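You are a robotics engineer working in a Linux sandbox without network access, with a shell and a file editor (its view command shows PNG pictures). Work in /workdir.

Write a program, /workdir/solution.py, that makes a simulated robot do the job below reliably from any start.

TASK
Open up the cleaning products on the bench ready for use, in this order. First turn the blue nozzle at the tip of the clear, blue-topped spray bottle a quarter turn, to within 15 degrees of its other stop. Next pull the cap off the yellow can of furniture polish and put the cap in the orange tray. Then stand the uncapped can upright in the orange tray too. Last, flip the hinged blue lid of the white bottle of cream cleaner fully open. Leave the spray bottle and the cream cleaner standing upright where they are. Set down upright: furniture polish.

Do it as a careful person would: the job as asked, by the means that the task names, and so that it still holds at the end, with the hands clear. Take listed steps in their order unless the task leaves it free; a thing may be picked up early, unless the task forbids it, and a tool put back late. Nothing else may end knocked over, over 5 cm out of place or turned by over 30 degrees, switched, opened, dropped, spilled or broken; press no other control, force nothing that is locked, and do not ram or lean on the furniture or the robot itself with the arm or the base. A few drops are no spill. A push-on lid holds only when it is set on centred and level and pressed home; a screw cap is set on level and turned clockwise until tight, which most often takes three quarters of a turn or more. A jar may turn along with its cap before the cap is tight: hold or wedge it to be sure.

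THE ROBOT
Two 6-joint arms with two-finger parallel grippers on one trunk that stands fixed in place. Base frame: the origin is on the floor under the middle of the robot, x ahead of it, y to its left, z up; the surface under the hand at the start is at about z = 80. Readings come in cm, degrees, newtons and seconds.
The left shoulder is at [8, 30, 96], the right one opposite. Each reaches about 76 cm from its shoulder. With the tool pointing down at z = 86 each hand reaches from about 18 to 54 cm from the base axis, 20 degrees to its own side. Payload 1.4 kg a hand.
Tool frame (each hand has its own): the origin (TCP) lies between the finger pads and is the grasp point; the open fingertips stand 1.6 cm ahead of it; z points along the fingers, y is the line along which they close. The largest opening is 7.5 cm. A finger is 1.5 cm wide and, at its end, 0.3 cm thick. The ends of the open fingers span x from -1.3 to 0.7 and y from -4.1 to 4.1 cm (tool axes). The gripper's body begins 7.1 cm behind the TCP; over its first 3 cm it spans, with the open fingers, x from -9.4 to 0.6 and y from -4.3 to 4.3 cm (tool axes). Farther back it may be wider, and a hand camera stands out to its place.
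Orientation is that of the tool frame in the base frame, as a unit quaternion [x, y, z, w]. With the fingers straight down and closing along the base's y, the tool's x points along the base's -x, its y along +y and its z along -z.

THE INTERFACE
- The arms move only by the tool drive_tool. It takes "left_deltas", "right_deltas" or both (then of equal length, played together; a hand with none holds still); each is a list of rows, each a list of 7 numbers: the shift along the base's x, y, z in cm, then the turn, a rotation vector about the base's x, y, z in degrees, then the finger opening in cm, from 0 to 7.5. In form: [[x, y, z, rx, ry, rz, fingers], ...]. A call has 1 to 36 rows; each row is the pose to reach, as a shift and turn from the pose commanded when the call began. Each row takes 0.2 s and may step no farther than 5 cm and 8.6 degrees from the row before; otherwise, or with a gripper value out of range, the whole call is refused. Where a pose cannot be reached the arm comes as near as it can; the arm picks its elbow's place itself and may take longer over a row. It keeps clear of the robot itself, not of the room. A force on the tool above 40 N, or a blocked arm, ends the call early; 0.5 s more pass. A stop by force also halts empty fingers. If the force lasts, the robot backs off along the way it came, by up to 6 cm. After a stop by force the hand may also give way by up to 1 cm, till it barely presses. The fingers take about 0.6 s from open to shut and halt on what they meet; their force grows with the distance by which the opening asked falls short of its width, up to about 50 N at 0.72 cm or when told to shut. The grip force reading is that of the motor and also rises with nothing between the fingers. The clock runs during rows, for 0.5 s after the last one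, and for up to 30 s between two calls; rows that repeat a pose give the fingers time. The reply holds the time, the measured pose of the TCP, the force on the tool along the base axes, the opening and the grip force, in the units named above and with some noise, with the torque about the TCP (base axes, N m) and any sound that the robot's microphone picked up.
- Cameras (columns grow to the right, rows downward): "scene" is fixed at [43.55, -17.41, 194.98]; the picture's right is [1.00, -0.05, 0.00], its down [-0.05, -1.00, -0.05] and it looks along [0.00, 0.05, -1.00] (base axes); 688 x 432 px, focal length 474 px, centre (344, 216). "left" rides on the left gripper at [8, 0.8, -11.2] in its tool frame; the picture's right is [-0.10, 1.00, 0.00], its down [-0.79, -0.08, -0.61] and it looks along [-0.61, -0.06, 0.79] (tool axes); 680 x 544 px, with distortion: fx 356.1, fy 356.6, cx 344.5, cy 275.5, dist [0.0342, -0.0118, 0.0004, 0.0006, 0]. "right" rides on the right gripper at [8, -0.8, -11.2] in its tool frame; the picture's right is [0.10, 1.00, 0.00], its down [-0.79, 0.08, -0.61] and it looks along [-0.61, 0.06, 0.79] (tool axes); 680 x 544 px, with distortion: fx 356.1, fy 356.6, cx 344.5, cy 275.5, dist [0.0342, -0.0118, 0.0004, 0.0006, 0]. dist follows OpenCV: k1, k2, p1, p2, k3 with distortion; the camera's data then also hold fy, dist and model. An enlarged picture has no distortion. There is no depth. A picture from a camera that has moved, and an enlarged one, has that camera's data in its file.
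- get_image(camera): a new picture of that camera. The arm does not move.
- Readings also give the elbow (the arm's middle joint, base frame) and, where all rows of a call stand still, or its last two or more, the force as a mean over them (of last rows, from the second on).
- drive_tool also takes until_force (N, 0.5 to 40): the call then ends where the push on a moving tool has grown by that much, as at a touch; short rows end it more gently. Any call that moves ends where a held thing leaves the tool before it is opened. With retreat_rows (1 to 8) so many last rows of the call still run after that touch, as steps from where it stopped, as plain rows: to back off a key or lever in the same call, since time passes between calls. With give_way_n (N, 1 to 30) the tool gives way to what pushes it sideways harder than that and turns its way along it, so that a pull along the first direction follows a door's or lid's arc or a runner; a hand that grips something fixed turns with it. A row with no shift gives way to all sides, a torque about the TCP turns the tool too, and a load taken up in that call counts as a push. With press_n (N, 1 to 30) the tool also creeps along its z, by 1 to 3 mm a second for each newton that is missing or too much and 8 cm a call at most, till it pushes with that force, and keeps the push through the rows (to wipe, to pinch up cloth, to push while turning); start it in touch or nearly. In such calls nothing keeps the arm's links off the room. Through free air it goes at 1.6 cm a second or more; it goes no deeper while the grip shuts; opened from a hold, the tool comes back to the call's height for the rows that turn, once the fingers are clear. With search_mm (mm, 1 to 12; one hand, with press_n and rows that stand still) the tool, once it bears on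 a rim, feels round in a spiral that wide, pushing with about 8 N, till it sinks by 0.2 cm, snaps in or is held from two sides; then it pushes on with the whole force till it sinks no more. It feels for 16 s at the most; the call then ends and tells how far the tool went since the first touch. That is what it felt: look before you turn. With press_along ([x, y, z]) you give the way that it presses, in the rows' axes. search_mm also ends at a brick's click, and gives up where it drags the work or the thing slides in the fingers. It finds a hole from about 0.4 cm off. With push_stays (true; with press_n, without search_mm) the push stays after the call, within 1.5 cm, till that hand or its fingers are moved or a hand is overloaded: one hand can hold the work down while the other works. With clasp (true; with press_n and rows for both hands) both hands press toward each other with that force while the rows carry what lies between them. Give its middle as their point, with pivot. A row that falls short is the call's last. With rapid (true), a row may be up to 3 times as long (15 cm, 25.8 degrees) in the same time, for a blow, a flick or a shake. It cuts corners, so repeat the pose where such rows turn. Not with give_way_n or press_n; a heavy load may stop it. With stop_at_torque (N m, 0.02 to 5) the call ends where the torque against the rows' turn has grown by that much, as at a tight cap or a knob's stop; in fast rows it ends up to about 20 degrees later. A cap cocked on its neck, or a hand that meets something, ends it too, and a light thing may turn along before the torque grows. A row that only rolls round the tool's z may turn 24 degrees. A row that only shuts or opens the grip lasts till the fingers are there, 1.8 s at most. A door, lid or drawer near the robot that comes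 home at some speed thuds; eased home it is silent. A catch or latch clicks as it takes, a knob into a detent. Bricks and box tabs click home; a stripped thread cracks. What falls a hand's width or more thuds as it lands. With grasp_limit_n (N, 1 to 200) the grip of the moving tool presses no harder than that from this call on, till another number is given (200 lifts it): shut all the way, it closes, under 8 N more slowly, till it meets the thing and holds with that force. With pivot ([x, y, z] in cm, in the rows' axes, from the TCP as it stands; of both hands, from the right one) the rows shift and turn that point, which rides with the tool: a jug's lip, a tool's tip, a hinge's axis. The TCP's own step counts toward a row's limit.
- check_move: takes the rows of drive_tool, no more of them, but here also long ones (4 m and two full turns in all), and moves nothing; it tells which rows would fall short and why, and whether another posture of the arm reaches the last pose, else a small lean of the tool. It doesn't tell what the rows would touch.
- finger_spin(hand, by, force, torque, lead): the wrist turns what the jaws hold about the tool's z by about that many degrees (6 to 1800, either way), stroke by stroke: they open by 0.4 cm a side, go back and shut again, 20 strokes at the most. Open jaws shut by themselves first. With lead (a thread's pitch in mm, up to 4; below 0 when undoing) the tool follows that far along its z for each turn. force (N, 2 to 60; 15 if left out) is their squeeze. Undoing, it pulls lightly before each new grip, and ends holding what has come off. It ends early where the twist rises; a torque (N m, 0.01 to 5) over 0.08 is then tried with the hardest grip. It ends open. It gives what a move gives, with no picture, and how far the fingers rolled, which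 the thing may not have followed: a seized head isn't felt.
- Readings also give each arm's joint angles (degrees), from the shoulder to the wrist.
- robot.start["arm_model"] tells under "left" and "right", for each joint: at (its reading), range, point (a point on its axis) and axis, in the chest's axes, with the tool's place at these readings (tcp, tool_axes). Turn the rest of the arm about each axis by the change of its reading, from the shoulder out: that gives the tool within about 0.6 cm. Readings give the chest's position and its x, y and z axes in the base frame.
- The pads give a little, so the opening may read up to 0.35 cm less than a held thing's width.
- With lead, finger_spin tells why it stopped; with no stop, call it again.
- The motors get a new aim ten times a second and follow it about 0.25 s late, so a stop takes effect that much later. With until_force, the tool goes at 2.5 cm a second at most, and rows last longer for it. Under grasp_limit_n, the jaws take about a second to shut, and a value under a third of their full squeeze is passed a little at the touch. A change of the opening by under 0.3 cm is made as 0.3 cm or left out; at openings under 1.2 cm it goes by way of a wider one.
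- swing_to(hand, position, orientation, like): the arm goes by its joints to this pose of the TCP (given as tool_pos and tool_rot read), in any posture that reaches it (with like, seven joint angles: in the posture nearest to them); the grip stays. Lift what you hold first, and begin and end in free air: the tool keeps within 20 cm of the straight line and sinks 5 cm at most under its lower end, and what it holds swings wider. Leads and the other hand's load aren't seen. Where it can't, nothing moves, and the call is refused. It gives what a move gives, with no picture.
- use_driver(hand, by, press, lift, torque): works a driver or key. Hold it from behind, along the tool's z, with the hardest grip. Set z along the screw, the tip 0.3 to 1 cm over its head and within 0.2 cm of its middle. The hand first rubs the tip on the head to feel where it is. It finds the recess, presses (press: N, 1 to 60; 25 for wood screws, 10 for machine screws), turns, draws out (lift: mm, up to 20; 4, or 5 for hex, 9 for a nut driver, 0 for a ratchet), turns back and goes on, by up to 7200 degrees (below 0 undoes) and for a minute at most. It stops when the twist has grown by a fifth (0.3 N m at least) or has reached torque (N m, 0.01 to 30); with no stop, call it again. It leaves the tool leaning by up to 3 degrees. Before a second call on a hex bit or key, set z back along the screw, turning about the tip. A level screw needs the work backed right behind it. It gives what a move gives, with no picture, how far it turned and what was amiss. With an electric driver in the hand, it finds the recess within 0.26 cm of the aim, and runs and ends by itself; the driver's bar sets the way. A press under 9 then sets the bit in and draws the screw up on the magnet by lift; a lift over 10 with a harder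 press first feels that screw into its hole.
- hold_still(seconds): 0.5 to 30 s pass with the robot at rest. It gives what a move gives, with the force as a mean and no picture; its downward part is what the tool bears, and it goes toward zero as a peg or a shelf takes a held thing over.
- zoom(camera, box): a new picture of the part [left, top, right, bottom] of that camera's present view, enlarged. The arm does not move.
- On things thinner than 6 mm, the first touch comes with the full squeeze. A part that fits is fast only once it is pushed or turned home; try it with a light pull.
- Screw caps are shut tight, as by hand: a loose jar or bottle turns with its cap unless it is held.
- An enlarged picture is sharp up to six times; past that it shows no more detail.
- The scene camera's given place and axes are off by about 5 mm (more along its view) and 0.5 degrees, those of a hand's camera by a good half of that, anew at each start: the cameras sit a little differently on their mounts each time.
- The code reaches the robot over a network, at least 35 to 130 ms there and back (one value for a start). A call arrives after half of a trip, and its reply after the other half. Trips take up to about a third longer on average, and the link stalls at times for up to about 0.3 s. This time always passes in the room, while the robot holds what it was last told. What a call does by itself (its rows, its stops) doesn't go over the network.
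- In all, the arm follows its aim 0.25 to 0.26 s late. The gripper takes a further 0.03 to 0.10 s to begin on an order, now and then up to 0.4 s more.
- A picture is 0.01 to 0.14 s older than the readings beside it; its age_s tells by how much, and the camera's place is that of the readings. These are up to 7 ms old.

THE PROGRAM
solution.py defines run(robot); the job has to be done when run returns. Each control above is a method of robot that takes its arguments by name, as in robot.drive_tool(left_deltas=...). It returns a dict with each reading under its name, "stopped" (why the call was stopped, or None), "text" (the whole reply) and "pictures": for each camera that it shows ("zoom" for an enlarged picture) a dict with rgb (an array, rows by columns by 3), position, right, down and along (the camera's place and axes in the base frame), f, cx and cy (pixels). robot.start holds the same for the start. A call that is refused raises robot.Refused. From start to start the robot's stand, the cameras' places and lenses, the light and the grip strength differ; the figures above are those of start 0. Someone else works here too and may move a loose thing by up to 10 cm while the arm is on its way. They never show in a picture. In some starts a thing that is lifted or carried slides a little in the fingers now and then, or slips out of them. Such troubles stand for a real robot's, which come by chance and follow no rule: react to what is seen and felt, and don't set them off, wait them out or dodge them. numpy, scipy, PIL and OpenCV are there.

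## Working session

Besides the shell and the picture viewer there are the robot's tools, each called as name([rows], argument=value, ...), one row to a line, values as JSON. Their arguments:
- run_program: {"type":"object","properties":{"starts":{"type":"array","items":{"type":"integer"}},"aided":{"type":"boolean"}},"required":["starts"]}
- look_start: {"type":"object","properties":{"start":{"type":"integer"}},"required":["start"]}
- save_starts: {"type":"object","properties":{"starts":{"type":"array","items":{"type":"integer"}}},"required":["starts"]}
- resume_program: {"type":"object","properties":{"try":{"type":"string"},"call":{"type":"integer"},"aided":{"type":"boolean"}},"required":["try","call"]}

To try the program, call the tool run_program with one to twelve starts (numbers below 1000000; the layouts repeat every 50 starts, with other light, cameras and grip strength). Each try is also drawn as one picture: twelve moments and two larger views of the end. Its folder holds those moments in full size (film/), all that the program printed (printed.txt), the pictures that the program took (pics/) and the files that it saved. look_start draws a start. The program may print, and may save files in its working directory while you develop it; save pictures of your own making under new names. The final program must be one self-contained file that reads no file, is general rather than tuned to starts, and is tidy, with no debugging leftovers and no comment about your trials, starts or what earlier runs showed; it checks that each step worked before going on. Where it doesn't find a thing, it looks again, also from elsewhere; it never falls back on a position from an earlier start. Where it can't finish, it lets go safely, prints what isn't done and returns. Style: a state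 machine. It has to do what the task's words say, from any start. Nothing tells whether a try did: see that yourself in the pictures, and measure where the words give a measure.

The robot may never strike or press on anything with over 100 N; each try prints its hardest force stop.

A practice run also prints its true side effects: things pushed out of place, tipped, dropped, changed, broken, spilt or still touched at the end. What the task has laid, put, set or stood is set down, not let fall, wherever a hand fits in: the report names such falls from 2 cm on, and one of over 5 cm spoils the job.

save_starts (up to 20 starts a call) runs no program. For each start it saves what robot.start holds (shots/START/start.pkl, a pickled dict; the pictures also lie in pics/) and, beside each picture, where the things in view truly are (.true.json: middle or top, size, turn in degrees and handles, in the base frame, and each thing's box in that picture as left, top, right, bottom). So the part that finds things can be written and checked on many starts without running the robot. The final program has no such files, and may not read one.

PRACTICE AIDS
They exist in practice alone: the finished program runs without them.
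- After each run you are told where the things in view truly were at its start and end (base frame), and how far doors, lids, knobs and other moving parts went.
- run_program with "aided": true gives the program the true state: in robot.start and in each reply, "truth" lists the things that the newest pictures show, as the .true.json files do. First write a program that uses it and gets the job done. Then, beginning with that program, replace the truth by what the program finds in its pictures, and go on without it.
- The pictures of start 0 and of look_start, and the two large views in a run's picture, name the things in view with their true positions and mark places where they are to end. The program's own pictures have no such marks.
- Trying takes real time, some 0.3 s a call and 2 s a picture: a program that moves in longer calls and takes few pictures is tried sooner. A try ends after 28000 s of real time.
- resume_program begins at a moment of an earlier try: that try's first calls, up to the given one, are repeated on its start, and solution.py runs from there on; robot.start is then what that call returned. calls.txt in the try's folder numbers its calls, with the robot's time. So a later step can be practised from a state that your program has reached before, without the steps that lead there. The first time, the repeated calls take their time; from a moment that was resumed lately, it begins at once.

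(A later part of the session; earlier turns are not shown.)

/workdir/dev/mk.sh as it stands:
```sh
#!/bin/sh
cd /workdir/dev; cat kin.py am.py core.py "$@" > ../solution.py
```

```bash
cd /workdir/src; wc -l *.py; cat mk.sh; cat a_geo.py b_vis.py
```

```text
   159 a_geo.py
   204 b_vis.py
    84 c_things.py
   238 d_arm.py
   190 e_bench.py
   369 f_job.py
   272 f_job_dbg.py
   117 g_main.py
     9 off.py
    16 refit.py
    12 t1.py
    10 t2.py
    33 t3.py
    25 t4.py
    18 t5.py
    29 t6.py
    11 x0.py
    32 x1.py
    23 x2.py
     8 x3.py
    37 x4.py
     4 x5.py
    26 x6.py
    78 z_dev.py
  2004 total
#!/bin/sh
cd /workdir/src; cat a_geo.py b_vis.py c_things.py d_arm.py e_bench.py "$@" > ../solution.py; python3 -m pyflakes ../solution.py 2>/dev/null; python3 -m py_compile ../solution.py
"""Open a spray bottle's nozzle, a can of polish and a cream cleaner's flip lid.

Things are found in the scene camera and measured again with the camera of the hand that
works on them, by fitting their outlines. Each measurement also calibrates that arm's joints.
Lengths are in cm, angles in degrees and forces in newtons, all in the base frame.
"""
import collections
import contextlib
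import enum
import itertools

import cv2
import numpy as np
from scipy.linalg import block_diag
from scipy.optimize import least_squares
from scipy.spatial import ConvexHull
from scipy.spatial.distance import cdist
from scipy.spatial.transform import Rotation

BENCH = 80.0
UP = np.array([0.0, 0.0, 1.0])


class Trouble(Exception):
    """A step did not go as planned."""


# ---------------------------------------------------------------- geometry

def turn(vector):
    """Rotation matrix of a rotation vector."""
    return Rotation.from_rotvec(np.array(vector, float), degrees=True).as_matrix()


def turn_of(matrix):
    """Rotation vector of a rotation matrix."""
    return Rotation.from_matrix(matrix).as_rotvec(degrees=True)


def unit(vector):
    return np.asarray(vector, float) / np.linalg.norm(vector)


def bearing(vector):
    return np.degrees(np.arctan2(vector[1], vector[0]))


def tilt(start, end):
    """Rotation vector of the least turn from one direction to another."""
    across = np.cross(start, end)
    size = np.linalg.norm(across)
    return across / max(size, 1e-9) * np.degrees(np.arctan2(size, np.dot(start, end)))


def tool(yaw, pitch, roll=0.0):
    """Tool axes for fingers that point toward yaw and pitch below level; at roll 0 the jaws are level."""
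    return turn([0, 0, yaw]) @ turn([0, 90 + pitch, 0]) @ turn([0, 0, roll])


def ring(radius, z, count=48):
    angles = np.arange(count) * 2 * np.pi / count
    return np.c_[radius * np.cos(angles), radius * np.sin(angles), np.full(count, z)]


def lathe(*profile):
    return np.vstack([ring(radius, z) for radius, z in profile])


def block(xs, ys, zs):
    return np.array(list(itertools.product(xs, ys, zs)), float)


def slab(profile, half_width):
    return np.array([[x, y, z] for x, z in profile for y in (-half_width, half_width)], float)


def rounded(half_x, half_y, corner, z):
    """Outline of a level rectangle with round corners."""
    arc = ring(corner, z, 16) @ turn([0, 0, 11.25]).T
    return arc + np.sign(arc) * [half_x - corner, half_y - corner, 0]


def beads(*knots):
    """Overlapping spheres (x, y, z, radius) along a chain of such spheres."""
    knots = np.array(knots, float)
    runs = [np.linspace(a, b, 2 + int(np.linalg.norm((b - a)[:3]) / max(0.6, 0.4 * (a[3] + b[3]))))
            for a, b in zip(knots, knots[1:])]
    return np.vstack(runs or [knots])


def moved(spheres, position, axes):
    return np.c_[spheres[:, :3] @ axes.T + position, spheres[:, 3]]


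def gap(first, second):
    """Least distance between two sets of spheres."""
    return (cdist(first[:, :3], second[:, :3]) - first[:, 3:] - second[:, 3]).min()


def choose(options, rate, plenty):
    """Of (bonus, option) pairs, the option with the best sum of bonus and rate; None if no rate is over 1."""
    top, choice = -np.inf, None
    for bonus, option in sorted(options, key=lambda pair: -pair[0]):
        if bonus + plenty <= top:
            break
        value = min(plenty, rate(option))
        if value > 1 and bonus + value > top:
            top, choice = bonus + value, option
    return choice


class Chain:
    """Kinematics of one arm."""
    BENT_ELBOW = 22.0

    def __init__(self, model, chest):
        self.used = [i for i, axis in enumerate(model['axis']) if np.linalg.norm(axis) > 0.5]
        self.at = np.array(model['at'])[self.used]
        self.low, self.high = np.array(model['range'])[self.used].T
        self.low[2] = self.BENT_ELBOW
        self.points = np.array(model['point'])[self.used] + chest
        self.axes = np.array([unit(model['axis'][i]) for i in self.used])
        self.tcp = np.array(model['tcp']) + chest
        self.tool_axes = Rotation.from_matrix(np.array(model['tool_axes']).T).as_matrix()

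    def links(self, joints):
        """Tool position, tool axes, and a point on and the direction of each joint's axis."""
        axes, shift, points, directions = np.eye(3), np.zeros(3), [], []
        for point, axis, step in zip(self.points, self.axes, turn(self.axes * (joints - self.at)[:, None])):
            points.append(axes @ point + shift)
            directions.append(axes @ axis)
            shift = shift + axes @ (point - step @ point)
            axes = axes @ step
        return axes @ self.tcp + shift, axes @ self.tool_axes, np.array(points), np.array(directions)

    def pose(self, joints):
        return self.links(joints)[:2]

    def jacobian(self, joints, point=None):
        """Shift of a point that rides with the tool, and the tool's turn, per degree of each joint."""
        tcp, _, points, directions = self.links(joints)
        return np.vstack([np.radians(np.cross(directions, (tcp if point is None else point) - points)).T, directions.T])

    def solve(self, position, axes, joints):
        """Joint angles for a pose, from a first guess, and by how much they miss it."""
        weights = np.array([1, 1, 1, 0.35, 0.35, 0.35])
        for _ in range(30):
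            now, now_axes = self.pose(joints)
            error = np.r_[position - now, turn_of(axes @ now_axes.T)] * weights
            if np.linalg.norm(error) < 0.005:
                break
            slope = self.jacobian(joints) * weights[:, None]
            step = np.linalg.solve(slope.T @ slope + 1.5e-4 * np.eye(6), slope.T @ error)
            joints = np.clip(joints + step * min(1, 25 / np.abs(step).max()), self.low - 8, self.high + 8)
        return joints, np.linalg.norm(error)

    def margin(self, joints):
        return min((joints - self.low).min(), (self.high - joints).min())


# ---------------------------------------------------------------- pictures

def colour_gains(rgb):
    """Factors that take out a camera's colour cast, given that most of the room is grey."""
    pixels = rgb.reshape(-1, 3).astype(np.float32)
    grey = np.median(pixels[np.ptp(pixels, axis=1) < 0.45 * pixels.max(1)], axis=0)
    return grey.mean() / grey


class View:
    """A picture with its camera's place, and the solids known to stand in front of things."""

    def __init__(self, picture, gains=1.0):
        self.rgb = cv2.GaussianBlur(picture['rgb'].astype(np.float32) * gains, (0, 0), 1.0)
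        self.axes = np.array([picture['right'], picture['down'], picture['along']], float)
        self.origin = np.array(picture['position'], float)
        self.focal = np.array([picture['f'], picture.get('fy', picture['f'])], float)
        self.centre = np.array([picture['cx'], picture['cy']], float)
        self.size = np.array(self.rgb.shape[1::-1], float)
        self.screens = []

    def carry(self, old, new):
        """Move the camera along with a frame that goes from one pose to another."""
        change = new[1] @ old[1].T
        self.origin = new[0] + change @ (self.origin - old[0])
        self.axes = self.axes @ change.T
        return self

    def pixel(self, points):
        local = (np.asarray(points) - self.origin) @ self.axes.T
        return self.centre + self.focal * local[..., :2] / np.maximum(local[..., 2:], 1.0)

    def ray(self, pixels):
        flat = (np.asarray(pixels, float) - self.centre) / self.focal
        return np.concatenate([flat, np.ones(flat.shape[:-1] + (1,))], -1) @ self.axes

    def depth(self, point):
        return (point - self.origin) @ self.axes[2]

    def scale(self, point):
        return self.focal[0] / self.depth(point)

    def at_height(self, pixels, z):
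        rays = self.ray(pixels)
        return self.origin + rays * (z - self.origin[2]) / rays[..., 2:]

    def box(self, points, spare):
        """Zoom box that shows these points, with so many cm to spare around them."""
        pixels = self.pixel(points)
        low, high = pixels.min(0), pixels.max(0)
        half = (high - low) / 2 + spare * self.scale(np.mean(points, 0))
        half = self.size * np.clip((half / self.size).max(), 1 / 12, 1 / 2)
        middle = np.clip((low + high) / 2, half, self.size - half)
        return [int(edge) for edge in (*(middle - half), *(middle + half))]

    def tint(self, colour):
        """How strongly each pixel shows a colour, and where it does so clearly."""
        r, g, b = self.rgb.transpose(2, 0, 1)
        if colour == 'blue':
            score = b - g
            return score, (score > 0.16 * b + 4) & (b > 1.15 * r)
        if colour == 'yellow':
            score = np.minimum(r, 1.3 * g) - b
            return score, (score > 0.36 * r + 6) & (g > 0.58 * r) & (g < 1.05 * r)
        score = r - (g + b) / 2
        return score, (score > 0.42 * r + 6) & (g < 0.56 * r)


def patches(mask, least):
    """Pixel coordinates of each connected patch of a mask, largest first."""
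    _, labels, stats, _ = cv2.connectedComponentsWithStats(mask.astype(np.uint8))
    order = 1 + np.argsort(-stats[1:, cv2.CC_STAT_AREA])
    return [np.argwhere(labels == k)[:, ::-1] + 0.5 for k in order if stats[k, cv2.CC_STAT_AREA] >= least]


def pierces(solid, eye, points, reach):
    """Which sight lines meet a convex solid before reach times their way to the points."""
    planes = ConvexHull(solid).equations
    slopes = (points - eye) @ planes[:, :3].T
    shares = -(planes[:, :3] @ eye + planes[:, 3]) / np.where(np.abs(slopes) < 1e-9, 1e-9, slopes)
    enter = np.where(slopes < 0, shares, -np.inf).max(1)
    leave = np.where(slopes < 0, np.inf, shares).min(1)
    return (enter < leave) & (leave > 0) & (enter < reach)


def find_edges(score, pixels, normals, span):
    """Offset along each normal to where the colour ends, and that edge's strength."""
    steps = np.arange(-span - 3, span + 4, dtype=np.float32)
    probes = (pixels[:, None] - 0.5 + normals[:, None] * steps[:, None]).astype(np.float32)
    profile = cv2.remap(score, probes[..., 0], probes[..., 1], cv2.INTER_LINEAR, borderMode=cv2.BORDER_REPLICATE)
    drop, steps = np.maximum(profile[:, :-2] - profile[:, 2:], 0), steps[1:-1]
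    near = (drop * np.exp(-0.5 * (steps / span) ** 2))[:, 2:-2].argmax(1)[:, None] + np.arange(5)
    weights = np.take_along_axis(drop, near, 1) ** 2 + 1e-6
    return (weights * steps[near]).sum(1) / weights.sum(1), np.sqrt(weights.max(1))


class Shape:
    """A thing's coloured convex parts and the uncoloured ones that may cover them.

    A state is (x, y, z, lean about x, lean about y, yaw, angle of the moving part).
    """

    def __init__(self, colour, parts, covers=(), moving=(), hinge=((0, 0, 0), (0, 0, 1)),
                 seams=False, reach=0.5, enough=0.6):
        self.colour, self.parts, self.covers, self.moving = colour, list(parts), list(covers), list(moving)
        self.pivot, self.axis = np.array(hinge, float)
        self.seams = seams      # whether a line shows where one part lies before another
        self.reach = reach      # how far from the outline edges are first looked for
        self.enough = enough    # the share of the outline that has to fit

    @staticmethod
    def axes(state):
        return turn([state[3], state[4], 0]) @ turn([0, 0, state[5]])

    def placed(self, state):
        """The parts and the covers in the base frame."""
        axes, swing = self.axes(state), turn(self.axis * state[6])
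        parts = [(part - self.pivot) @ swing.T + self.pivot for part in self.moving] + self.parts
        return [p @ axes.T + state[:3] for p in parts], [c @ axes.T + state[:3] for c in self.covers]

    def points(self, state):
        return np.vstack(self.placed(state)[0])

    def contour(self, view, state):
        """Samples of the visible outline: the two vertices each lies between, its share, its normal."""
        parts, covers = self.placed(state)
        samples, base = [], 0
        for k, part in enumerate(parts):
            corners = view.pixel(part)
            a = ConvexHull(corners).vertices
            b = np.roll(a, -1)
            sides = corners[b] - corners[a]
            lengths = np.linalg.norm(sides, axis=1)
            ends = np.r_[0, np.cumsum(lengths)]
            along = np.arange(2, ends[-1], max(4, ends[-1] / 300))
            i = np.searchsorted(ends, along) - 1
            shares = ((along - ends[i]) / lengths[i])[:, None]
            normals = sides[i, ::-1] * [1, -1] / lengths[i, None]
            spots = part[a[i]] + shares * (part[b[i]] - part[a[i]])
            pixels, outward = view.pixel(spots), 0.08 * normals @ view.axes[:2]
            seen = ((pixels > 4) & (pixels < view.size - 4)).all(1)
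            for other in parts[:k] + parts[k + 1:]:
                seen &= ~pierces(other, view.origin, spots + outward, 1 if self.seams else np.inf)
            for other in covers + view.screens:
                seen &= ~pierces(other, view.origin, spots - outward, 1)
            samples.append(np.c_[base + a[i], base + b[i], shares, normals][seen])
            base += len(part)
        samples = np.vstack(samples)
        return samples[:, 0].astype(int), samples[:, 1].astype(int), samples[:, 2:3], samples[:, 3:]

    def search(self, view, mask, guesses, radius):
        """Slide each guess's silhouette over the mask; the match, the state there and the guess, best first."""
        shrink = min(1.0, 10 / view.scale(guesses[0][:3]))
        image = cv2.resize(mask.astype(np.float32), None, fx=shrink, fy=shrink, interpolation=cv2.INTER_AREA)
        found = []
        for guess in guesses:
            outlines = [view.pixel(part) * shrink for part in self.placed(guess)[0]]
            low, high = np.floor(np.vstack(outlines).min(0)) - 6, np.ceil(np.vstack(outlines).max(0)) + 6
            inside = np.zeros((high - low).astype(int)[::-1], np.uint8)
            for outline in outlines:
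                cv2.fillConvexPoly(inside, cv2.convexHull(((outline - low - 0.5) * 16).astype(np.int32)), 1, shift=4)
            rim = cv2.dilate(inside, np.ones((9, 9))) - inside
            pattern = (inside / inside.sum() - 0.8 * rim / rim.sum()).astype(np.float32)
            pad = max(pattern.shape)
            match = cv2.matchTemplate(np.pad(image, pad), pattern, cv2.TM_CCORR)
            shifts = (np.indices(match.shape)[::-1].transpose(1, 2, 0) - pad - low) / shrink
            match = match - 0.15 * (shifts ** 2).sum(2) / (radius * view.scale(guess[:3])) ** 2
            best = np.unravel_index(match.argmax(), match.shape)
            place = view.origin + view.ray(view.pixel(guess[:3]) + shifts[best]) * view.depth(guess[:3])
            found.append((match[best], np.r_[place, guess[3:]], guess))
        return sorted(found, key=lambda item: -item[0])

    def refine(self, view, score, state, prior, spread):
        """Pull the outline onto the picture's edges: the state, the share that fits, its covariance."""
        stiffness = np.diag(1 / np.asarray(spread, float) ** 2)
        for reach in np.geomspace(self.reach, 0.09, 7):
            a, b, shares, normals = self.contour(view, state)
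            if len(a) < 20 or view.depth(state[:3]) < 6:
                return state, 0.0, None

            def pixels(trial):
                points = self.points(trial)
                return view.pixel(points[a] + shares * (points[b] - points[a]))

            now, span = pixels(state), max(3, int(reach * view.scale(state[:3])))
            offsets, strength = find_edges(score, now, normals, span)
            trust = np.minimum(1, strength / max(4.0, np.median(strength))) ** 2
            slope = np.array([((pixels(state + e) - now) * normals).sum(1) * 100 for e in np.eye(7) * 0.01]).T
            step = np.zeros(7)
            for width in (1, 0.6, 0.4, 0.3, 0.25):
                weights = trust / (1 + ((offsets - slope @ step) / (width * span)) ** 2) ** 2 / 8
                information = slope.T @ (slope * weights[:, None]) + stiffness
                step = np.linalg.solve(information, slope.T @ (weights * offsets) + stiffness @ (prior - state))
            state = state + step
        misses = (offsets - slope @ step) / max(1.2, 0.05 * view.scale(state[:3]))
        return state, np.mean(np.exp(-0.5 * misses ** 2) * (trust > 0.1)), np.linalg.inv(information)

    def fit(self, view, guesses, radius, spread, prior=None):
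        """The best fit that grows out of these guesses; spread is the doubt about the prior, else about each guess."""
        score, mask = view.tint(self.colour)
        starts = [(state, guess if prior is None else prior) for _, state, guess in self.search(view, mask, guesses, radius)[:4]]
        starts += [] if prior is None else [(prior, prior)]
        return max((self.refine(view, score, *start, spread) for start in starts), key=lambda fit: fit[1])
```

```bash
cd /workdir/src; cat c_things.py d_arm.py
```

```text
# ---------------------------------------------------------------- the things

SPRAY_AXIS = np.array([-5.4, 0, 0])
CAN_RADIUS = 2.85
LID_HINGE = np.array([2.0, 0, -0.3])

NOZZLE = np.vstack([rounded(0.75, 0.75, 0.47, -0.9), rounded(0.63, 0.63, 0.43, 0.83), rounded(0.56, 0.56, 0.38, 0.91),
                    block((-0.67, 0.67), (-0.35, 0.35), [0.79]), block((-0.35, 0.35), (-0.67, 0.67), [0.79])])[:, [2, 0, 1]]
SPRAY = Shape(
    'blue', moving=[NOZZLE], hinge=((0, 0, 0), (-1, 0, 0)),
    parts=[slab([(-1.14, -1.24), (-0.19, -2.66), (-0.81, -3.79), (-2.34, -3.1), (-2.38, -2.0)], 0.52),
           slab([(-0.19, -2.66), (1.0, -3.81), (-0.02, -4.35), (-0.81, -3.79)], 0.52),
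           slab([(1.0, -3.81), (1.96, -4.73), (1.45, -5.39), (-0.02, -4.35)], 0.52),
           slab([(1.96, -4.73), (3.98, -6.1), (3.74, -6.51), (1.45, -5.39)], 0.52),
           lathe((1.7, -6.46), (1.7, -4.79), (1.58, -4.64)) + SPRAY_AXIS],
    covers=[slab([(-0.88, 0.8), (-0.88, -1.3), (-2.4, -2.05), (-4.2, -2.9), (-7, -2.7), (-8.3, -0.8), (-4, 0.85)], 1.0),
            lathe((1.6, -4.66), (1.35, -2.8)) + SPRAY_AXIS])
NOZZLE_ALONE = Shape('blue', [], SPRAY.covers, moving=[NOZZLE], hinge=((0, 0, 0), (-1, 0, 0)), reach=0.2)
CAP_SHELL = lathe((2.84, -2.63), (2.76, 2.18), (2.68, 2.45), (2.4, 2.55), (1.2, 2.6))
CAN_WALL = lathe((2.78, -18.4), (2.78, -2.98))
CAPPED_CAN = Shape('yellow', [CAP_SHELL, CAN_WALL], seams=True, reach=1.3, enough=0.42)
OPEN_CAN = Shape('yellow', [CAN_WALL], covers=[lathe((2.7, -2.95), (1.7, -1.3), (0.7, 0.5))], reach=1.3, enough=0.42)
CAP = Shape('yellow', [CAP_SHELL])
FLIP_TOP = Shape('blue', [lathe((2.0, -1.93), (2.0, -0.5))], hinge=(LID_HINGE, (0, 1, 0)),
                 moving=[lathe((1.98, -0.45), (1.98, 0.28), (1.92, 0.41), (1.78, 0.47)),
                         block((-2.35, -1.7), (-0.73, 0.73), (-0.33, -0.06))])
TRAY = Shape('orange', [np.vstack([rounded(13.5, 11.3, 2.2, 0), rounded(13.5, 11.3, 2.2, -0.6), rounded(11.7, 9.5, 2, -5.2)])],
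             reach=1.2)

SPRAY_BULK = np.vstack([beads((-5.4, 0, -23, 4), (-5.4, 0, -16, 4), (-5.4, 0, -10, 2.2), (-5.4, 0, -3, 1.7)),
                        beads((-10, 0, -0.8, 0.8), (-7, 0, -0.7, 1.3), (-1.9, 0, -0.2, 1.1), (0, 0, 0, 0.9)),
                        beads((-1.4, 0, -2.7, 1), (1.7, 0, -5.05, 0.6), (3.8, 0, -6.3, 0.5))])
CAN_BULK = beads((0, 0, -17, CAN_RADIUS), (0, 0, -2.3, CAN_RADIUS))
CAP_BULK = np.vstack([beads((0, 0, 0, CAN_RADIUS)), np.c_[ring(1.85, 1.6, 8), np.ones(8)]])
CREAM_BULK = np.vstack([beads((0, y, -19, 2.4), (0, y, -7, 2.4), (0, 0, -1.3, 2)) for y in (-1.7, 1.7)])
TRAY_BULK = np.vstack([beads(*[(*corner, 0.8) for corner in np.vstack([wall, wall[:1]])])
                       for wall in (rounded(12.8, 10.6, 2, -0.8)[::2], rounded(12.2, 10, 2, -3)[::2])])


def standing(height, yaws=(0,), angles=(0,)):
    return [np.array([0, 0, BENCH + height, 0, 0, yaw, angle], float) for yaw in yaws for angle in angles]


def lying(headings):
    return [np.r_[0, 0, BENCH + CAN_RADIUS, tilt(UP, turn([0, 0, heading])[:, 0]), 0] for heading in headings]


class Thing:
    """What is known of one thing: its shape, the room it takes and where it was last seen."""

    def __init__(self, name, shape, bulk, patch, stances, play=(0, 0, 0, 0)):
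        self.name, self.shape, self.bulk = name, shape, bulk
        self.patch = patch                       # least and greatest area of its colour in a picture, in cm2
        self.stances = stances                   # states worth trying when looking for it, a standing one first
        self.play = np.maximum(play, 0.01)       # how far its four angles may be from the nearest of those
        self.height = stances[0][2] - BENCH      # of its origin, when it stands
        self.state = self.anchor = None

    @property
    def place(self):
        return self.state[:3].copy()

    @property
    def axes(self):
        return Shape.axes(self.state)

    @property
    def lean(self):
        return np.linalg.norm(self.state[3:5])

    def spheres(self):
        return moved(self.bulk, self.place, self.axes)

    def guesses(self, view, pixel):
        """A state for each stance, with the middle of its colour at this pixel."""
        middles = [self.shape.points(stance).mean(0) for stance in self.stances]
        return [stance + np.r_[view.at_height(pixel, middle[2]) - middle, np.zeros(4)]
                for stance, middle in zip(self.stances, middles)]

    def put(self, state, doubt=0.3):
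        """Take it to stand on the bench here; sightings from now on calibrate the arms against that."""
        self.state = np.r_[state[:2], BENCH + self.height, 0, 0, state[5:]]
        self.anchor = (*self.state[:6], doubt, doubt, 0.25, 0.3, 0.3, 5 * doubt)

# ---------------------------------------------------------------- the arms

PALM_BULK = np.vstack([beads((x, -3.1, -8.6, 1.5), (x, 3.1, -8.6, 1.5)) for x in (-8, -5.6, -3.2, -0.8)]
                      + [beads((-4.45, 0, -11.5, 3.3), (-4.45, 0, -19, 3.3), (-9, 0, -16.5, 3.6)),
                         beads((0, 0, -11.5, 1.3), (6, 0, -12, 1.3), (8.3, 0, -12, 2.3))])
FINGER_BULK = np.vstack([beads((tip, 0.25, 1.35, 0.25), (waist, 0.4, -1.8, 0.4), (root, 1.1, -6.6, 1.1))
                         for tip, waist, root in ((0.45, 0.3, -0.4), (0, -1.4, -4.4), (-0.4, -3.2, -8.4))])
FINGER_SOLID = np.vstack([block((0.85, -0.7), (-0.15, 0.5), [1.8]), block((0.85, -9.4), (-0.15, 2.3), [-7.1])])
PALM_SOLID = np.vstack([block((0.6, -9.4), (-4.3, 4.3), (-7.1, -10)), block((-1.5, -12), (-3, 3), [-22])])
WIDE_OPEN = 7.5


class Arm:
    """One arm, steered in the base frame as the scene camera sees it."""
    DRAG = np.array([0.16, 0.45, 0.42, 0.34, 0.24, 0.2])     # how far friction holds each joint back
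    NIMBLE = np.array([0.3, 0.1, 0.15, 1, 1, 0.01])          # each joint's part in a small correction
    STIFFNESS = np.array([80.0, 80, 80, 10, 10, 10])         # N m per radian
    PLAY = np.array([0.15, 0.15, 0.15, 0.6, 0.6, 0.6])       # what joint offsets leave unexplained

    def __init__(self, rig, side):
        self.rig, self.side = rig, side
        start = rig.robot.start
        self.model, self.chest = start['arm_model'][side], np.array(start['chest position'])
        self.nominal = self.chain = Chain(self.model, self.chest)
        self.offset = np.zeros(6)      # true minus read joint angles
        self.shift = np.zeros(2)       # where the scene camera has the robot's base
        self.mount = np.zeros(3)       # the camera's error of place, in its own axes
        self.rub = np.zeros(6)         # the way each joint last moved
        self.sightings = {}
        self.opening = WIDE_OPEN
        self.held = None               # the thing it carries
        self.hold = None               # that thing's origin and axes, in the tool frame
        self.command = self.motors()
        self.lens = View(start['pictures'][side]), self.read_pose()

    def reading(self, name):
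        return self.rig.readings[f'{self.side}_{name}']

    def read_pose(self):
        return np.array(self.reading('tool_pos')), Rotation.from_quat(self.reading('tool_rot')).as_matrix()

    def motors(self):
        return self.nominal.solve(*self.read_pose(), np.array(self.reading('joint angles'))[self.chain.used])[0]

    def joints(self):
        return self.motors() + self.offset

    def pose(self):
        return self.chain.pose(self.joints())

    def solve(self, position, axes, guess=None):
        """Joint angles for a pose and their margin to the limits, below zero if out of reach."""
        joints, miss = self.chain.solve(position, axes, np.array([0.0, 20, 90, 0, 90, 0]) if guess is None else guess)
        return joints, self.chain.margin(joints - self.offset) if miss < 0.1 else -1 - miss

    def spheres(self, joints, opening=None):
        """The room that the arm takes: as it is, or else empty and with this opening."""
        position, axes, points, _ = self.chain.links(joints)
        finger = FINGER_BULK + [0, (self.reading('gripper_width') if opening is None else opening) / 2, 0, 0]
        load = [moved(self.held.bulk, *self.hold)] if self.held and opening is None else []
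        hand = np.vstack([PALM_BULK, finger, finger * [1, -1, 1, 1]] + load)
        return np.vstack([moved(hand, position, axes), beads(*np.c_[points[2:5], [4, 3.6, 3.6]])])

    def grips(self):
        """Whether the jaws are shut on something as wide as the can."""
        return self.opening == 0 and 4.6 < self.reading('gripper_width') < 6.4

    def note_hold(self, thing):
        position, axes = self.pose()
        self.hold = axes.T @ (thing.place - position), axes.T @ thing.axes

    def carried(self):
        """The state of what the hand carries."""
        position, axes = self.pose()
        return np.r_[position + axes @ self.hold[0], tilt(UP, axes @ self.hold[1][:, 2]), 0]

    def solids(self):
        """The two fingers and the palm as convex solids."""
        position, axes = self.pose()
        finger = FINGER_SOLID + [0, self.reading('gripper_width') / 2, 0]
        return [solid @ axes.T + position for solid in (finger, finger * [1, -1, 1], PALM_SOLID)]

    def flex(self, force, joints=None):
        """How far the command has to lead the joints for the tool to exert a force."""
        slope = self.chain.jacobian(self.joints() if joints is None else joints)[:3]
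        return np.degrees(np.degrees(slope.T @ force) / 100 / self.STIFFNESS)

    def lead(self, path, allowance=1.0):
        """Commands that take the joints along a path, allowing for their present load and for friction."""
        now = self.joints()
        ahead, commands = self.command - now, []
        for joints in path:
            rub = np.clip(self.rub + (joints - now) / 0.15, -1, 1)
            ahead = ahead + allowance * self.DRAG * (rub - self.rub)
            self.rub, now = rub, joints
            commands.append(joints + ahead)
        return commands

    def trace(self, poses):
        """Joint angles along these poses, from where the arm is."""
        path = [self.joints()]
        for position, axes in poses:
            joints, margin = self.solve(position, axes, path[-1])
            if margin < 0:
                raise Trouble(f'the {self.side} arm does not reach that far')
            path.append(joints)
        return path[1:]

    def follow(self, poses, **options):
        self.rig.drive({self: self.lead(self.trace(poses))}, **options)

    def line(self, position, axes=None, step=2.0, **options):
        """Go straight to a pose, so many cm a row."""
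        start, start_axes = self.pose()
        swing = np.zeros(3) if axes is None else turn_of(axes @ start_axes.T)
        rows = 1 + int(max(np.linalg.norm(position - start) / step, np.linalg.norm(swing) / (2.5 * step)))
        self.follow([(start + (position - start) * t, turn(swing * t) @ start_axes)
                     for t in np.arange(1, rows + 1) / rows], **options)

    def settle(self, position, axes, within=0.15, step=2.0):
        """Go to a pose through free air and work off what friction leaves, mostly with the wrist."""
        self.line(position, axes, step)
        for _ in range(5):
            joints, miss = self.joints(), position - self.pose()[0]
            if np.linalg.norm(miss) < within:
                return
            slope = self.chain.jacobian(joints)[:3] * self.NIMBLE
            nudge = self.NIMBLE * (slope.T @ np.linalg.solve(slope @ slope.T + 4e-4 * np.eye(3), miss))
            self.rig.drive({self: self.lead([joints + nudge], allowance=0.6)})
        if np.linalg.norm(position - self.pose()[0]) > within + 0.6:
            raise Trouble(f'the {self.side} hand does not get to its place')

    def exert(self, force, rows=1):
        """Stay in place against what the hand touches, and push with just this force."""
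        self.rub = np.zeros(6)
        self.rig.drive({self: np.linspace(self.command, self.motors() + self.flex(force), rows + 1)[1:]})

    def grip(self, opening, rows=3, **options):
        """Move the fingers alone; returns the opening they come to."""
        self.opening = opening
        self.rig.drive({self: [self.command] * rows}, **options)
        return self.reading('gripper_width')

    def zoom(self, box=(0, 0, 680, 544)):
        view = self.rig.picture(self.side, list(box))
        view.screens = self.rig.left.solids() + self.rig.right.solids()
        view.origin = view.origin + self.mount @ view.axes
        return view.carry(self.read_pose(), self.pose())

    def camera(self):
        """The hand camera's present place, as a view."""
        lens, pose = self.lens
        self.lens = lens.carry(pose, self.pose()), self.pose()
        return lens

    def look(self, points, spare):
        """An enlarged picture of these points."""
        return self.zoom(self.camera().box(points, spare))

    def align_camera(self):
        """Correct the camera's place by where it shows the open fingertips."""
        view = self.zoom([215, 130, 475, 338])
        position, axes = self.pose()
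        tips = np.array([[0.55, -3.92, 1.55], [0.55, 3.92, 1.55]]) @ axes.T + position
        brightness, seen = view.rgb.max(2), []
        for column, row in view.pixel(tips).astype(int):
            corner = np.maximum([column - 70, row - 70], 0)
            window = brightness[corner[1]:corner[1] + 170, corner[0]:corner[0] + 140]
            dark = patches(window < (np.median(window[:20]) + np.percentile(window, 8)) / 2, 100)
            if not dark:
                return False
            seen.append(corner + dark[0][dark[0][:, 1] <= dark[0][:, 1].min() + 6].mean(0))
        fit = least_squares(lambda shift: (view.pixel(tips - shift @ view.axes) - seen).ravel(), np.zeros(3))
        if np.abs(fit.x).max() > 0.9 or np.abs(fit.fun).max() > 9:
            return False
        self.mount = self.mount + fit.x
        return True

    def calibrate(self, thing, state, covariance):
        """Fit joint offsets and base shift to all sightings so far; returns this one as they now place it."""
        known = np.r_[self.offset, self.shift]
        slope = np.c_[self.chain.jacobian(self.joints(), state[:3]), np.eye(6, 2)]
        error = slope @ known - (state[:6] - thing.anchor[:6])
        self.sightings.setdefault(thing.anchor, []).append((slope, error, covariance[:6, :6] + np.diag(self.PLAY ** 2)))
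        information, pull = np.diag(np.r_[np.full(6, 2.5), 1.0, 1.0] ** -2), np.zeros(8)
        for anchor, group in self.sightings.items():
            slopes, errors, covariances = zip(*group)
            noise = np.kron(np.ones((len(group),) * 2), np.diag(np.square(anchor[6:]))) + block_diag(*covariances)
            weighted = np.linalg.solve(noise, np.vstack(slopes)).T
            information += weighted @ np.vstack(slopes)
            pull += weighted @ np.hstack(errors)
        fitted = np.linalg.solve(information, pull)
        self.offset, self.shift = fitted[:6], fitted[6:]
        self.chain = Chain(self.model, self.chest + [*self.shift, 0])
        return state + np.r_[slope @ (fitted - known), 0]


class Rig:
    """The robot: its latest readings, its two arms and its cameras."""

    def __init__(self, robot):
        self.robot, self.readings = robot, robot.start
        self.gains = {camera: colour_gains(picture['rgb']) for camera, picture in robot.start['pictures'].items()}
        self.left, self.right = Arm(self, 'left'), Arm(self, 'right')
        self.arms = self.left, self.right

    def picture(self, camera, box=None):
        reply = self.robot.get_image(camera=camera) if box is None else self.robot.zoom(camera=camera, box=box)
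        if 'left_tool_pos' in reply:
            self.readings = reply
        return View(reply['pictures'][camera if box is None else 'zoom'], self.gains[camera])

    def overhead(self, box=None):
        return self.picture('scene', box)

    def drive(self, commands, **options):
        """Play lists of joint commands, one row each, split further where a step would be too long."""
        arms = list(commands)
        stretch = 3 if options.get('rapid') else 1
        rows = [np.array([arm.command for arm in arms])]
        for goal in np.stack([commands[arm] for arm in arms], 1):
            pairs = [(arm.nominal.pose(a), arm.nominal.pose(b)) for arm, a, b in zip(arms, rows[-1], goal)]
            size = max(max(np.linalg.norm(a[0] - b[0]) / 4.2, np.linalg.norm(turn_of(a[1] @ b[1].T)) / 7.2) for a, b in pairs)
            rows += list(np.linspace(rows[-1], goal, 2 + int(size / stretch))[1:])
        for first in range(1, len(rows), 36):
            batch, deltas = np.array(rows[first:first + 36]), {}
            for k, arm in enumerate(arms):
                start, start_axes = arm.nominal.pose(arm.command)
                deltas[f'{arm.side}_deltas'] = [np.r_[position - start, turn_of(axes @ start_axes.T), arm.opening].tolist()
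                                                for position, axes in map(arm.nominal.pose, batch[:, k])]
            self.readings = self.robot.drive_tool(**deltas, **options)
            stopped = self.readings['stopped']
            for k, arm in enumerate(arms):
                arm.command = arm.motors() if stopped else batch[-1, k]
            if stopped:
                raise Trouble(f'a move was stopped: {stopped}')
```

```bash
cd /workdir/src; cat e_bench.py g_main.py
```

```text
# ---------------------------------------------------------------- finding things and ways among them

class Bench:
    """The things on the bench, how to find them and how to move the arms among them."""
    PARKED = {'left': ([28, 48, 108], tool(40, 25)), 'right': ([31, -42, 108], tool(-25, 25))}
    LOOKOUTS = {'left': ([33, 24, 113], tool(-10, 62)), 'right': ([33, -22, 113], tool(10, 62))}

    def __init__(self, rig):
        self.rig = rig
        self.spray = Thing('spray bottle', SPRAY, SPRAY_BULK, (1, 30), standing(26.4, range(0, 360, 10)), (0, 0, 10, 0))
        self.can = Thing('can', CAPPED_CAN, np.vstack([CAN_BULK, CAP_BULK]), (8, 140), standing(19))
        self.cream = Thing('cream cleaner', FLIP_TOP, CREAM_BULK, (3, 50),
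                           standing(21, range(-75, 76, 15), (0, 50, 100, 150)), (0, 0, 15, 25))
        self.tray = Thing('tray', TRAY, TRAY_BULK, (120, 900), standing(5.3, range(-80, 91, 10)), (0, 0, 10, 0))
        self.cap = Thing('cap', CAP, CAP_BULK, (8, 60), standing(2.6) + lying(range(0, 180, 15)), (8, 8, 0, 0))
        self.things = [self.spray, self.can, self.cream, self.tray]
        self.loose = []       # things that may stand or lie anywhere
        self.floor = None     # spots in the tray, in its own frame, with the bare room around each

    def part_can(self):
        """From now on the can and its cap are two things."""
        can = self.can
        can.shape, can.bulk, can.anchor = OPEN_CAN, CAN_BULK, None
        can.patch, can.stances, can.play = (2, 140), can.stances + lying(range(0, 360, 10)), self.cap.play
        self.things.append(self.cap)
        self.loose = [can, self.cap]

    def spot(self, thing, whole, zoom, doubt):
        """The thing's state as a camera shows it, or None; doubt is that about the camera's aim."""
        shape, options = thing.shape, []
        mask = whole.tint(shape.colour)[1]
        for patch in patches(mask, 12):
            guesses = thing.guesses(whole, patch.mean(0))
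            middle = shape.points(guesses[0]).mean(0)
            near = min(np.linalg.norm(middle - arm.chain.points[1]) for arm in self.rig.arms) < 86
            if near and whole.depth(middle) > 10 and thing.patch[0] < len(patch) / whole.scale(middle) ** 2 < thing.patch[1]:
                options.append((shape.search(whole, mask, guesses, 5)[0][0], guesses))
        for _, guesses in sorted(options, key=lambda option: -option[0])[:4]:
            view = zoom(whole.box(np.vstack([shape.points(guess) for guess in guesses]), 2.5))
            state, quality, _ = shape.fit(view, guesses, 6, np.r_[6, 6, doubt, thing.play + [doubt, doubt, 0, 0]])
            if quality > shape.enough:
                return state
        return None

    def find(self, things):
        """Look for things from above, and for any that do not show there with each hand's camera."""
        missing = list(things)
        for arm in (None, None, self.rig.left, self.rig.right):
            if not missing:
                break
            if arm:
                self.travel(arm, arm.solve(*self.LOOKOUTS[arm.side])[0])
            zoom, doubt = (arm.zoom, 2.5) if arm else (self.rig.overhead, 0.3)
            whole = zoom()
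            for thing in list(missing):
                state = self.spot(thing, whole, zoom, doubt)
                if state is None:
                    continue
                missing.remove(thing)
                if thing in self.loose:
                    thing.state = state
                else:
                    thing.put(state, doubt)
                if thing is self.tray and self.floor is None:
                    self.map_tray(zoom(whole.box(TRAY.points(state), 1)), state)
            if arm:
                self.park(arm)
        return missing

    def confirm(self, *things):
        """Make sure from above, as far as the arms let it be seen, that nobody has moved these things."""
        whole = self.rig.overhead()
        for thing in things:
            state = self.spot(thing, whole, self.rig.overhead, 0.3) if thing.anchor else None
            if state is not None and np.linalg.norm(state[:2] - thing.anchor[:2]) > 1 + 2 * thing.anchor[6]:
                thing.put(state)
                raise Trouble(f'the {thing.name} has been moved')

    def map_tray(self, view, state):
        """Find the bare part of the tray's floor; what lies in the tray shows by its pattern."""
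        grid = block(np.arange(-11.5, 11.6, 0.25), np.arange(-9.25, 9.3, 0.25), [-4.9]).reshape(93, 75, 3)
        pixels = view.pixel(grid @ Shape.axes(state).T + state[:3]).astype(np.float32) - 0.5
        floor = cv2.remap(view.rgb, pixels[..., 0], pixels[..., 1], cv2.INTER_LINEAR, borderMode=cv2.BORDER_REFLECT)
        green = floor[..., 1]
        pattern = cv2.blur(np.abs(green - cv2.GaussianBlur(green, (0, 0), 2)), (5, 5)) / np.median(floor[..., 0])
        covered = cv2.morphologyEx((pattern > 0.02).astype(np.uint8), cv2.MORPH_OPEN, np.ones((13, 13)),
                                   borderType=cv2.BORDER_CONSTANT, borderValue=0)
        bare = np.ones(green.shape, np.uint8)
        for patch in patches(covered, 300):
            cv2.fillConvexPoly(bare, cv2.convexHull(patch.astype(np.int32)), 0)
        room = cv2.distanceTransform(np.pad(bare, 1), cv2.DIST_L2, 5)[1:-1, 1:-1] / 4
        self.floor = np.c_[grid[2::4, 1::4].reshape(-1, 3), room[2::4, 1::4].ravel()]

    def tray_spots(self):
        return moved(self.floor, self.tray.place, self.tray.axes)

    def bench_spots(self):
        """Spots of the bench between the things that stand on it."""
        corners = np.array([thing.place for thing in (self.spray, self.cream, self.tray) if thing.state is not None])
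        middles = np.vstack([np.linspace(a, b, 15) for a, b in itertools.product(corners, corners)])
        spots = np.unique(np.round(np.vstack([middles - [x, 0, 0] for x in (0, 4, 8)]) / 2) * 2, axis=0)
        return np.c_[spots[:, :2], np.full((len(spots), 2), [BENCH, np.inf])]

    def in_tray(self, thing):
        if thing.state is None or self.tray.state is None:
            return False
        offset = (thing.spheres()[:, :3].mean(0) - self.tray.place) @ self.tray.axes
        return abs(offset[0]) < 11 and abs(offset[1]) < 9

    def sight(self, arm, thing, slack=3.0, twist=4.0, angles=None):
        """Measure a thing with an arm's camera.

        It is expected within about slack cm and twist degrees of its state; angles are guesses
        at its moving part's angle, if that is unknown.
        """
        expected = thing.state * [1, 1, 1, 0, 0, 1, 1] if thing.anchor else thing.state
        sightline = thing.place - arm.camera().origin
        tries = itertools.product((0, -0.08, 0.08) if slack > 2 else [0], (0, -1.5, 1.5) if twist > 2 else [0], angles or [expected[6]])
        guesses = [np.r_[expected[:6] + np.r_[sightline * stretch, unit(sightline) * twist * roll], angle] for stretch, roll, angle in tries]
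        view = arm.look(np.vstack([thing.shape.points(guess) for guess in guesses[:len(angles or [0])]]), 1 + slack)
        spread = [slack, slack, slack, twist, twist, max(twist, 2.5), 60 if angles else 0.01]
        state, quality, covariance = thing.shape.fit(view, guesses, 1.5 + slack, spread, expected)
        if quality < thing.shape.enough or np.linalg.norm(state[:3] - thing.place) > 1 + 1.4 * slack:
            raise Trouble(f'the {thing.name} is not where it was')
        if thing is not self.spray:
            state[5], covariance[5, 5] = expected[5], 90 ** 2
        thing.state = arm.calibrate(thing, state, covariance) if thing.anchor else state
        if thing is not self.spray:
            thing.state[5] = expected[5]

    def resight(self, arm, thing, angles=None):
        """Measure again what this arm has just seen."""
        self.sight(arm, thing, 0.5, 1.2, angles)

    def obstacles(self, arm, but=()):
        """Spheres of the things and of the other arm."""
        carried = [other.held for other in self.rig.arms]
        return np.vstack([thing.spheres() for thing in self.things if thing.state is not None and thing not in (*but, *carried)]
                         + [other.spheres(other.joints()) for other in self.rig.arms if other not in (arm, *but)])

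    @staticmethod
    def rate(arm, poses, obstacles, opening):
        """How good a run of poses is: the least of its clearance in cm and of its weighted other margins."""
        worst, joints = np.inf, None
        for pose in poses:
            joints, margin = arm.solve(*pose, joints)
            if margin < 3:
                return -np.inf
            spheres = arm.spheres(joints, opening)
            worst = min(worst, margin / 3, gap(spheres, obstacles), 4 * ((spheres[:, 2] - spheres[:, 3]).min() - BENCH))
        return worst

    @staticmethod
    def clearance(spheres, obstacles):
        return min(gap(spheres, obstacles), (spheres[:, 2] - spheres[:, 3]).min() - BENCH)

    def travel(self, arm, goal, wanted=3.5):
        """Go to these joint angles by the shortest of some ways that keeps clear of everything."""
        start, obstacles = arm.joints(), self.obstacles(arm)

        def room(joints):
            return self.clearance(arm.spheres(joints), obstacles)

        def detours(joints):
            position, axes = arm.chain.pose(joints)
            inward = unit((arm.chain.points[1] - position) * [1, 1, 0])
            shifts = [UP * up - unit(axes[:, 2] * [1, 1, 0]) * back + inward * draw for up, back, draw in
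                      ((6, 0, 0), (0, 6, 0), (7, 7, 0), (15, 4, 4), (4, 4, 12), (15, 4, 14), (25, 0, 15))]
            solved = [arm.solve(position + shift, axes, joints) for shift in shifts]
            return [joints] + [via for via, margin in solved if margin > 2]

        def length(route):
            return sum(np.abs(b - a).max() for a, b in zip(route, route[1:]))

        ends = room(start), room(goal)
        routes = [(start, a, b, goal) for a, b in itertools.product(detours(start), detours(goal))]
        for distance in (wanted, 1.0):
            for route in sorted(routes, key=length):
                path = np.vstack([np.linspace(a, b, 1 + int(np.ceil(np.abs(b - a).max() / 3)))[1:]
                                  for a, b in zip(route, route[1:])])
                steps = np.arange(len(path))
                need = np.minimum(distance, np.minimum(ends[0] + 0.15 * steps, ends[1] + 0.15 * steps[::-1]) - 0.3)
                if all(room(joints) >= least for joints, least in zip(path, need)):
                    return self.rig.drive({arm: arm.lead(path)}) if len(path) else None
        raise Trouble(f'no clear way for the {arm.side} arm')

    def park(self, arm):
        self.travel(arm, arm.solve(*self.PARKED[arm.side])[0])



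# ---------------------------------------------------------------- the state machine

class State(enum.Enum):
    PREPARE = 'clear the view'
    SURVEY = 'look the bench over'
    NOZZLE = "turn the spray bottle's nozzle"
    UNCAP = 'pull the cap off the can'
    STOW_CAP = 'put the cap in the tray'
    STOW_CAN = 'stand the can upright in the tray'
    LID = "flip the cream cleaner's lid open"
    RECOVER = 'let go and draw back'
    END = 'end'


class Job:
    """Each state has a method that returns the next state; trouble in any of them leads to RECOVER."""
    TRIES = 4

    def __init__(self, robot):
        self.rig = Rig(robot)
        self.bench = Bench(self.rig)
        self.nozzle, self.polish, self.lid = Nozzle(self.bench), Polish(self.bench), Lid(self.bench)
        self.visits = collections.Counter()

    def undone(self):
        """The steps that are left, in their order, each with the things that it needs."""
        bench, parted = self.bench, bool(self.bench.loose)
        steps = [(State.NOZZLE, self.nozzle.done(), [bench.spray]),
                 (State.UNCAP, parted, [bench.can]),
                 (State.STOW_CAP, parted and bench.in_tray(bench.cap), [bench.cap, bench.tray]),
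                 (State.STOW_CAN, parted and bench.in_tray(bench.can) and bench.can.lean < 12, [*bench.loose[:1], bench.tray]),
                 (State.LID, self.lid.done(), [bench.cream])]
        return {state: things for state, done, things in steps if not done}

    def prepare(self):
        for arm, side in zip(self.rig.arms, (1, -1)):
            arm.line(np.array([28.0, 33 * side, 102]), tool(0, 65), 3)
            self.bench.park(arm)
            print('align', arm.align_camera(), arm.mount.round(2))
        return State.SURVEY

    def survey(self):
        bench = self.bench
        for arm in self.rig.arms:
            bench.park(arm)
        missing = bench.find(bench.things)
        for state, things in self.undone().items():
            if state is State.STOW_CAN and not bench.loose:
                continue
            if self.visits[state] < self.TRIES and all(thing.state is not None and thing not in missing for thing in things):
                return state
        return State.END

    def turn_nozzle(self):
        self.nozzle.turn()
        return State.SURVEY

    def uncap(self):
        self.polish.uncap()
        return State.STOW_CAP if self.bench.tray.state is not None else State.RECOVER

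    def stow_cap(self):
        self.polish.stow(self.bench.cap)
        return State.STOW_CAN if self.rig.right.held else State.SURVEY

    def stow_can(self):
        self.polish.stow(self.bench.can)
        return State.SURVEY

    def flip_lid(self):
        self.lid.flip()
        return State.SURVEY

    def recover(self):
        for arm in self.rig.arms:
            if arm.held and not arm.grips():
                arm.held.state, arm.held = None, None
        for arm in self.rig.arms:
            if arm.held:
                self.polish.put_back(arm)
            else:
                self.let_go(arm)
            self.bench.park(arm)
        return State.SURVEY

    def let_go(self, arm):
        """Stop pushing, free the fingers and back them away from whatever they are near."""
        arm.exert(np.zeros(3), 3)
        width = arm.reading('gripper_width')
        if arm.opening == 0 and width > 0.5:
            arm.grip(min(width + 2, WIDE_OPEN), rows=5)
        position, axes = arm.pose()
        if gap(arm.spheres(arm.joints()), self.bench.obstacles(arm)) < 3:
            with contextlib.suppress(Trouble):
                arm.line(position - 8 * axes[:, 2] + 0.5 * UP, step=1)

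    def run(self):
        actions = {State.PREPARE: self.prepare, State.SURVEY: self.survey, State.NOZZLE: self.turn_nozzle,
                   State.UNCAP: self.uncap, State.STOW_CAP: self.stow_cap, State.STOW_CAN: self.stow_can,
                   State.LID: self.flip_lid, State.RECOVER: self.recover}
        state = State.PREPARE
        while state is not State.END:
            self.visits[state] += 1
            print('STATE', state.name); tr()
            try:
                state = actions[state]()
            except (Trouble, self.rig.robot.Refused) as trouble:
                print(f'Could not {state.value}: {trouble}.')
                state = State.RECOVER if self.visits[State.RECOVER] < 3 * self.TRIES else State.END
        for state in self.undone():
            print(f'Not done: {state.value}.')


def run(robot):
    Job(robot).run()
```

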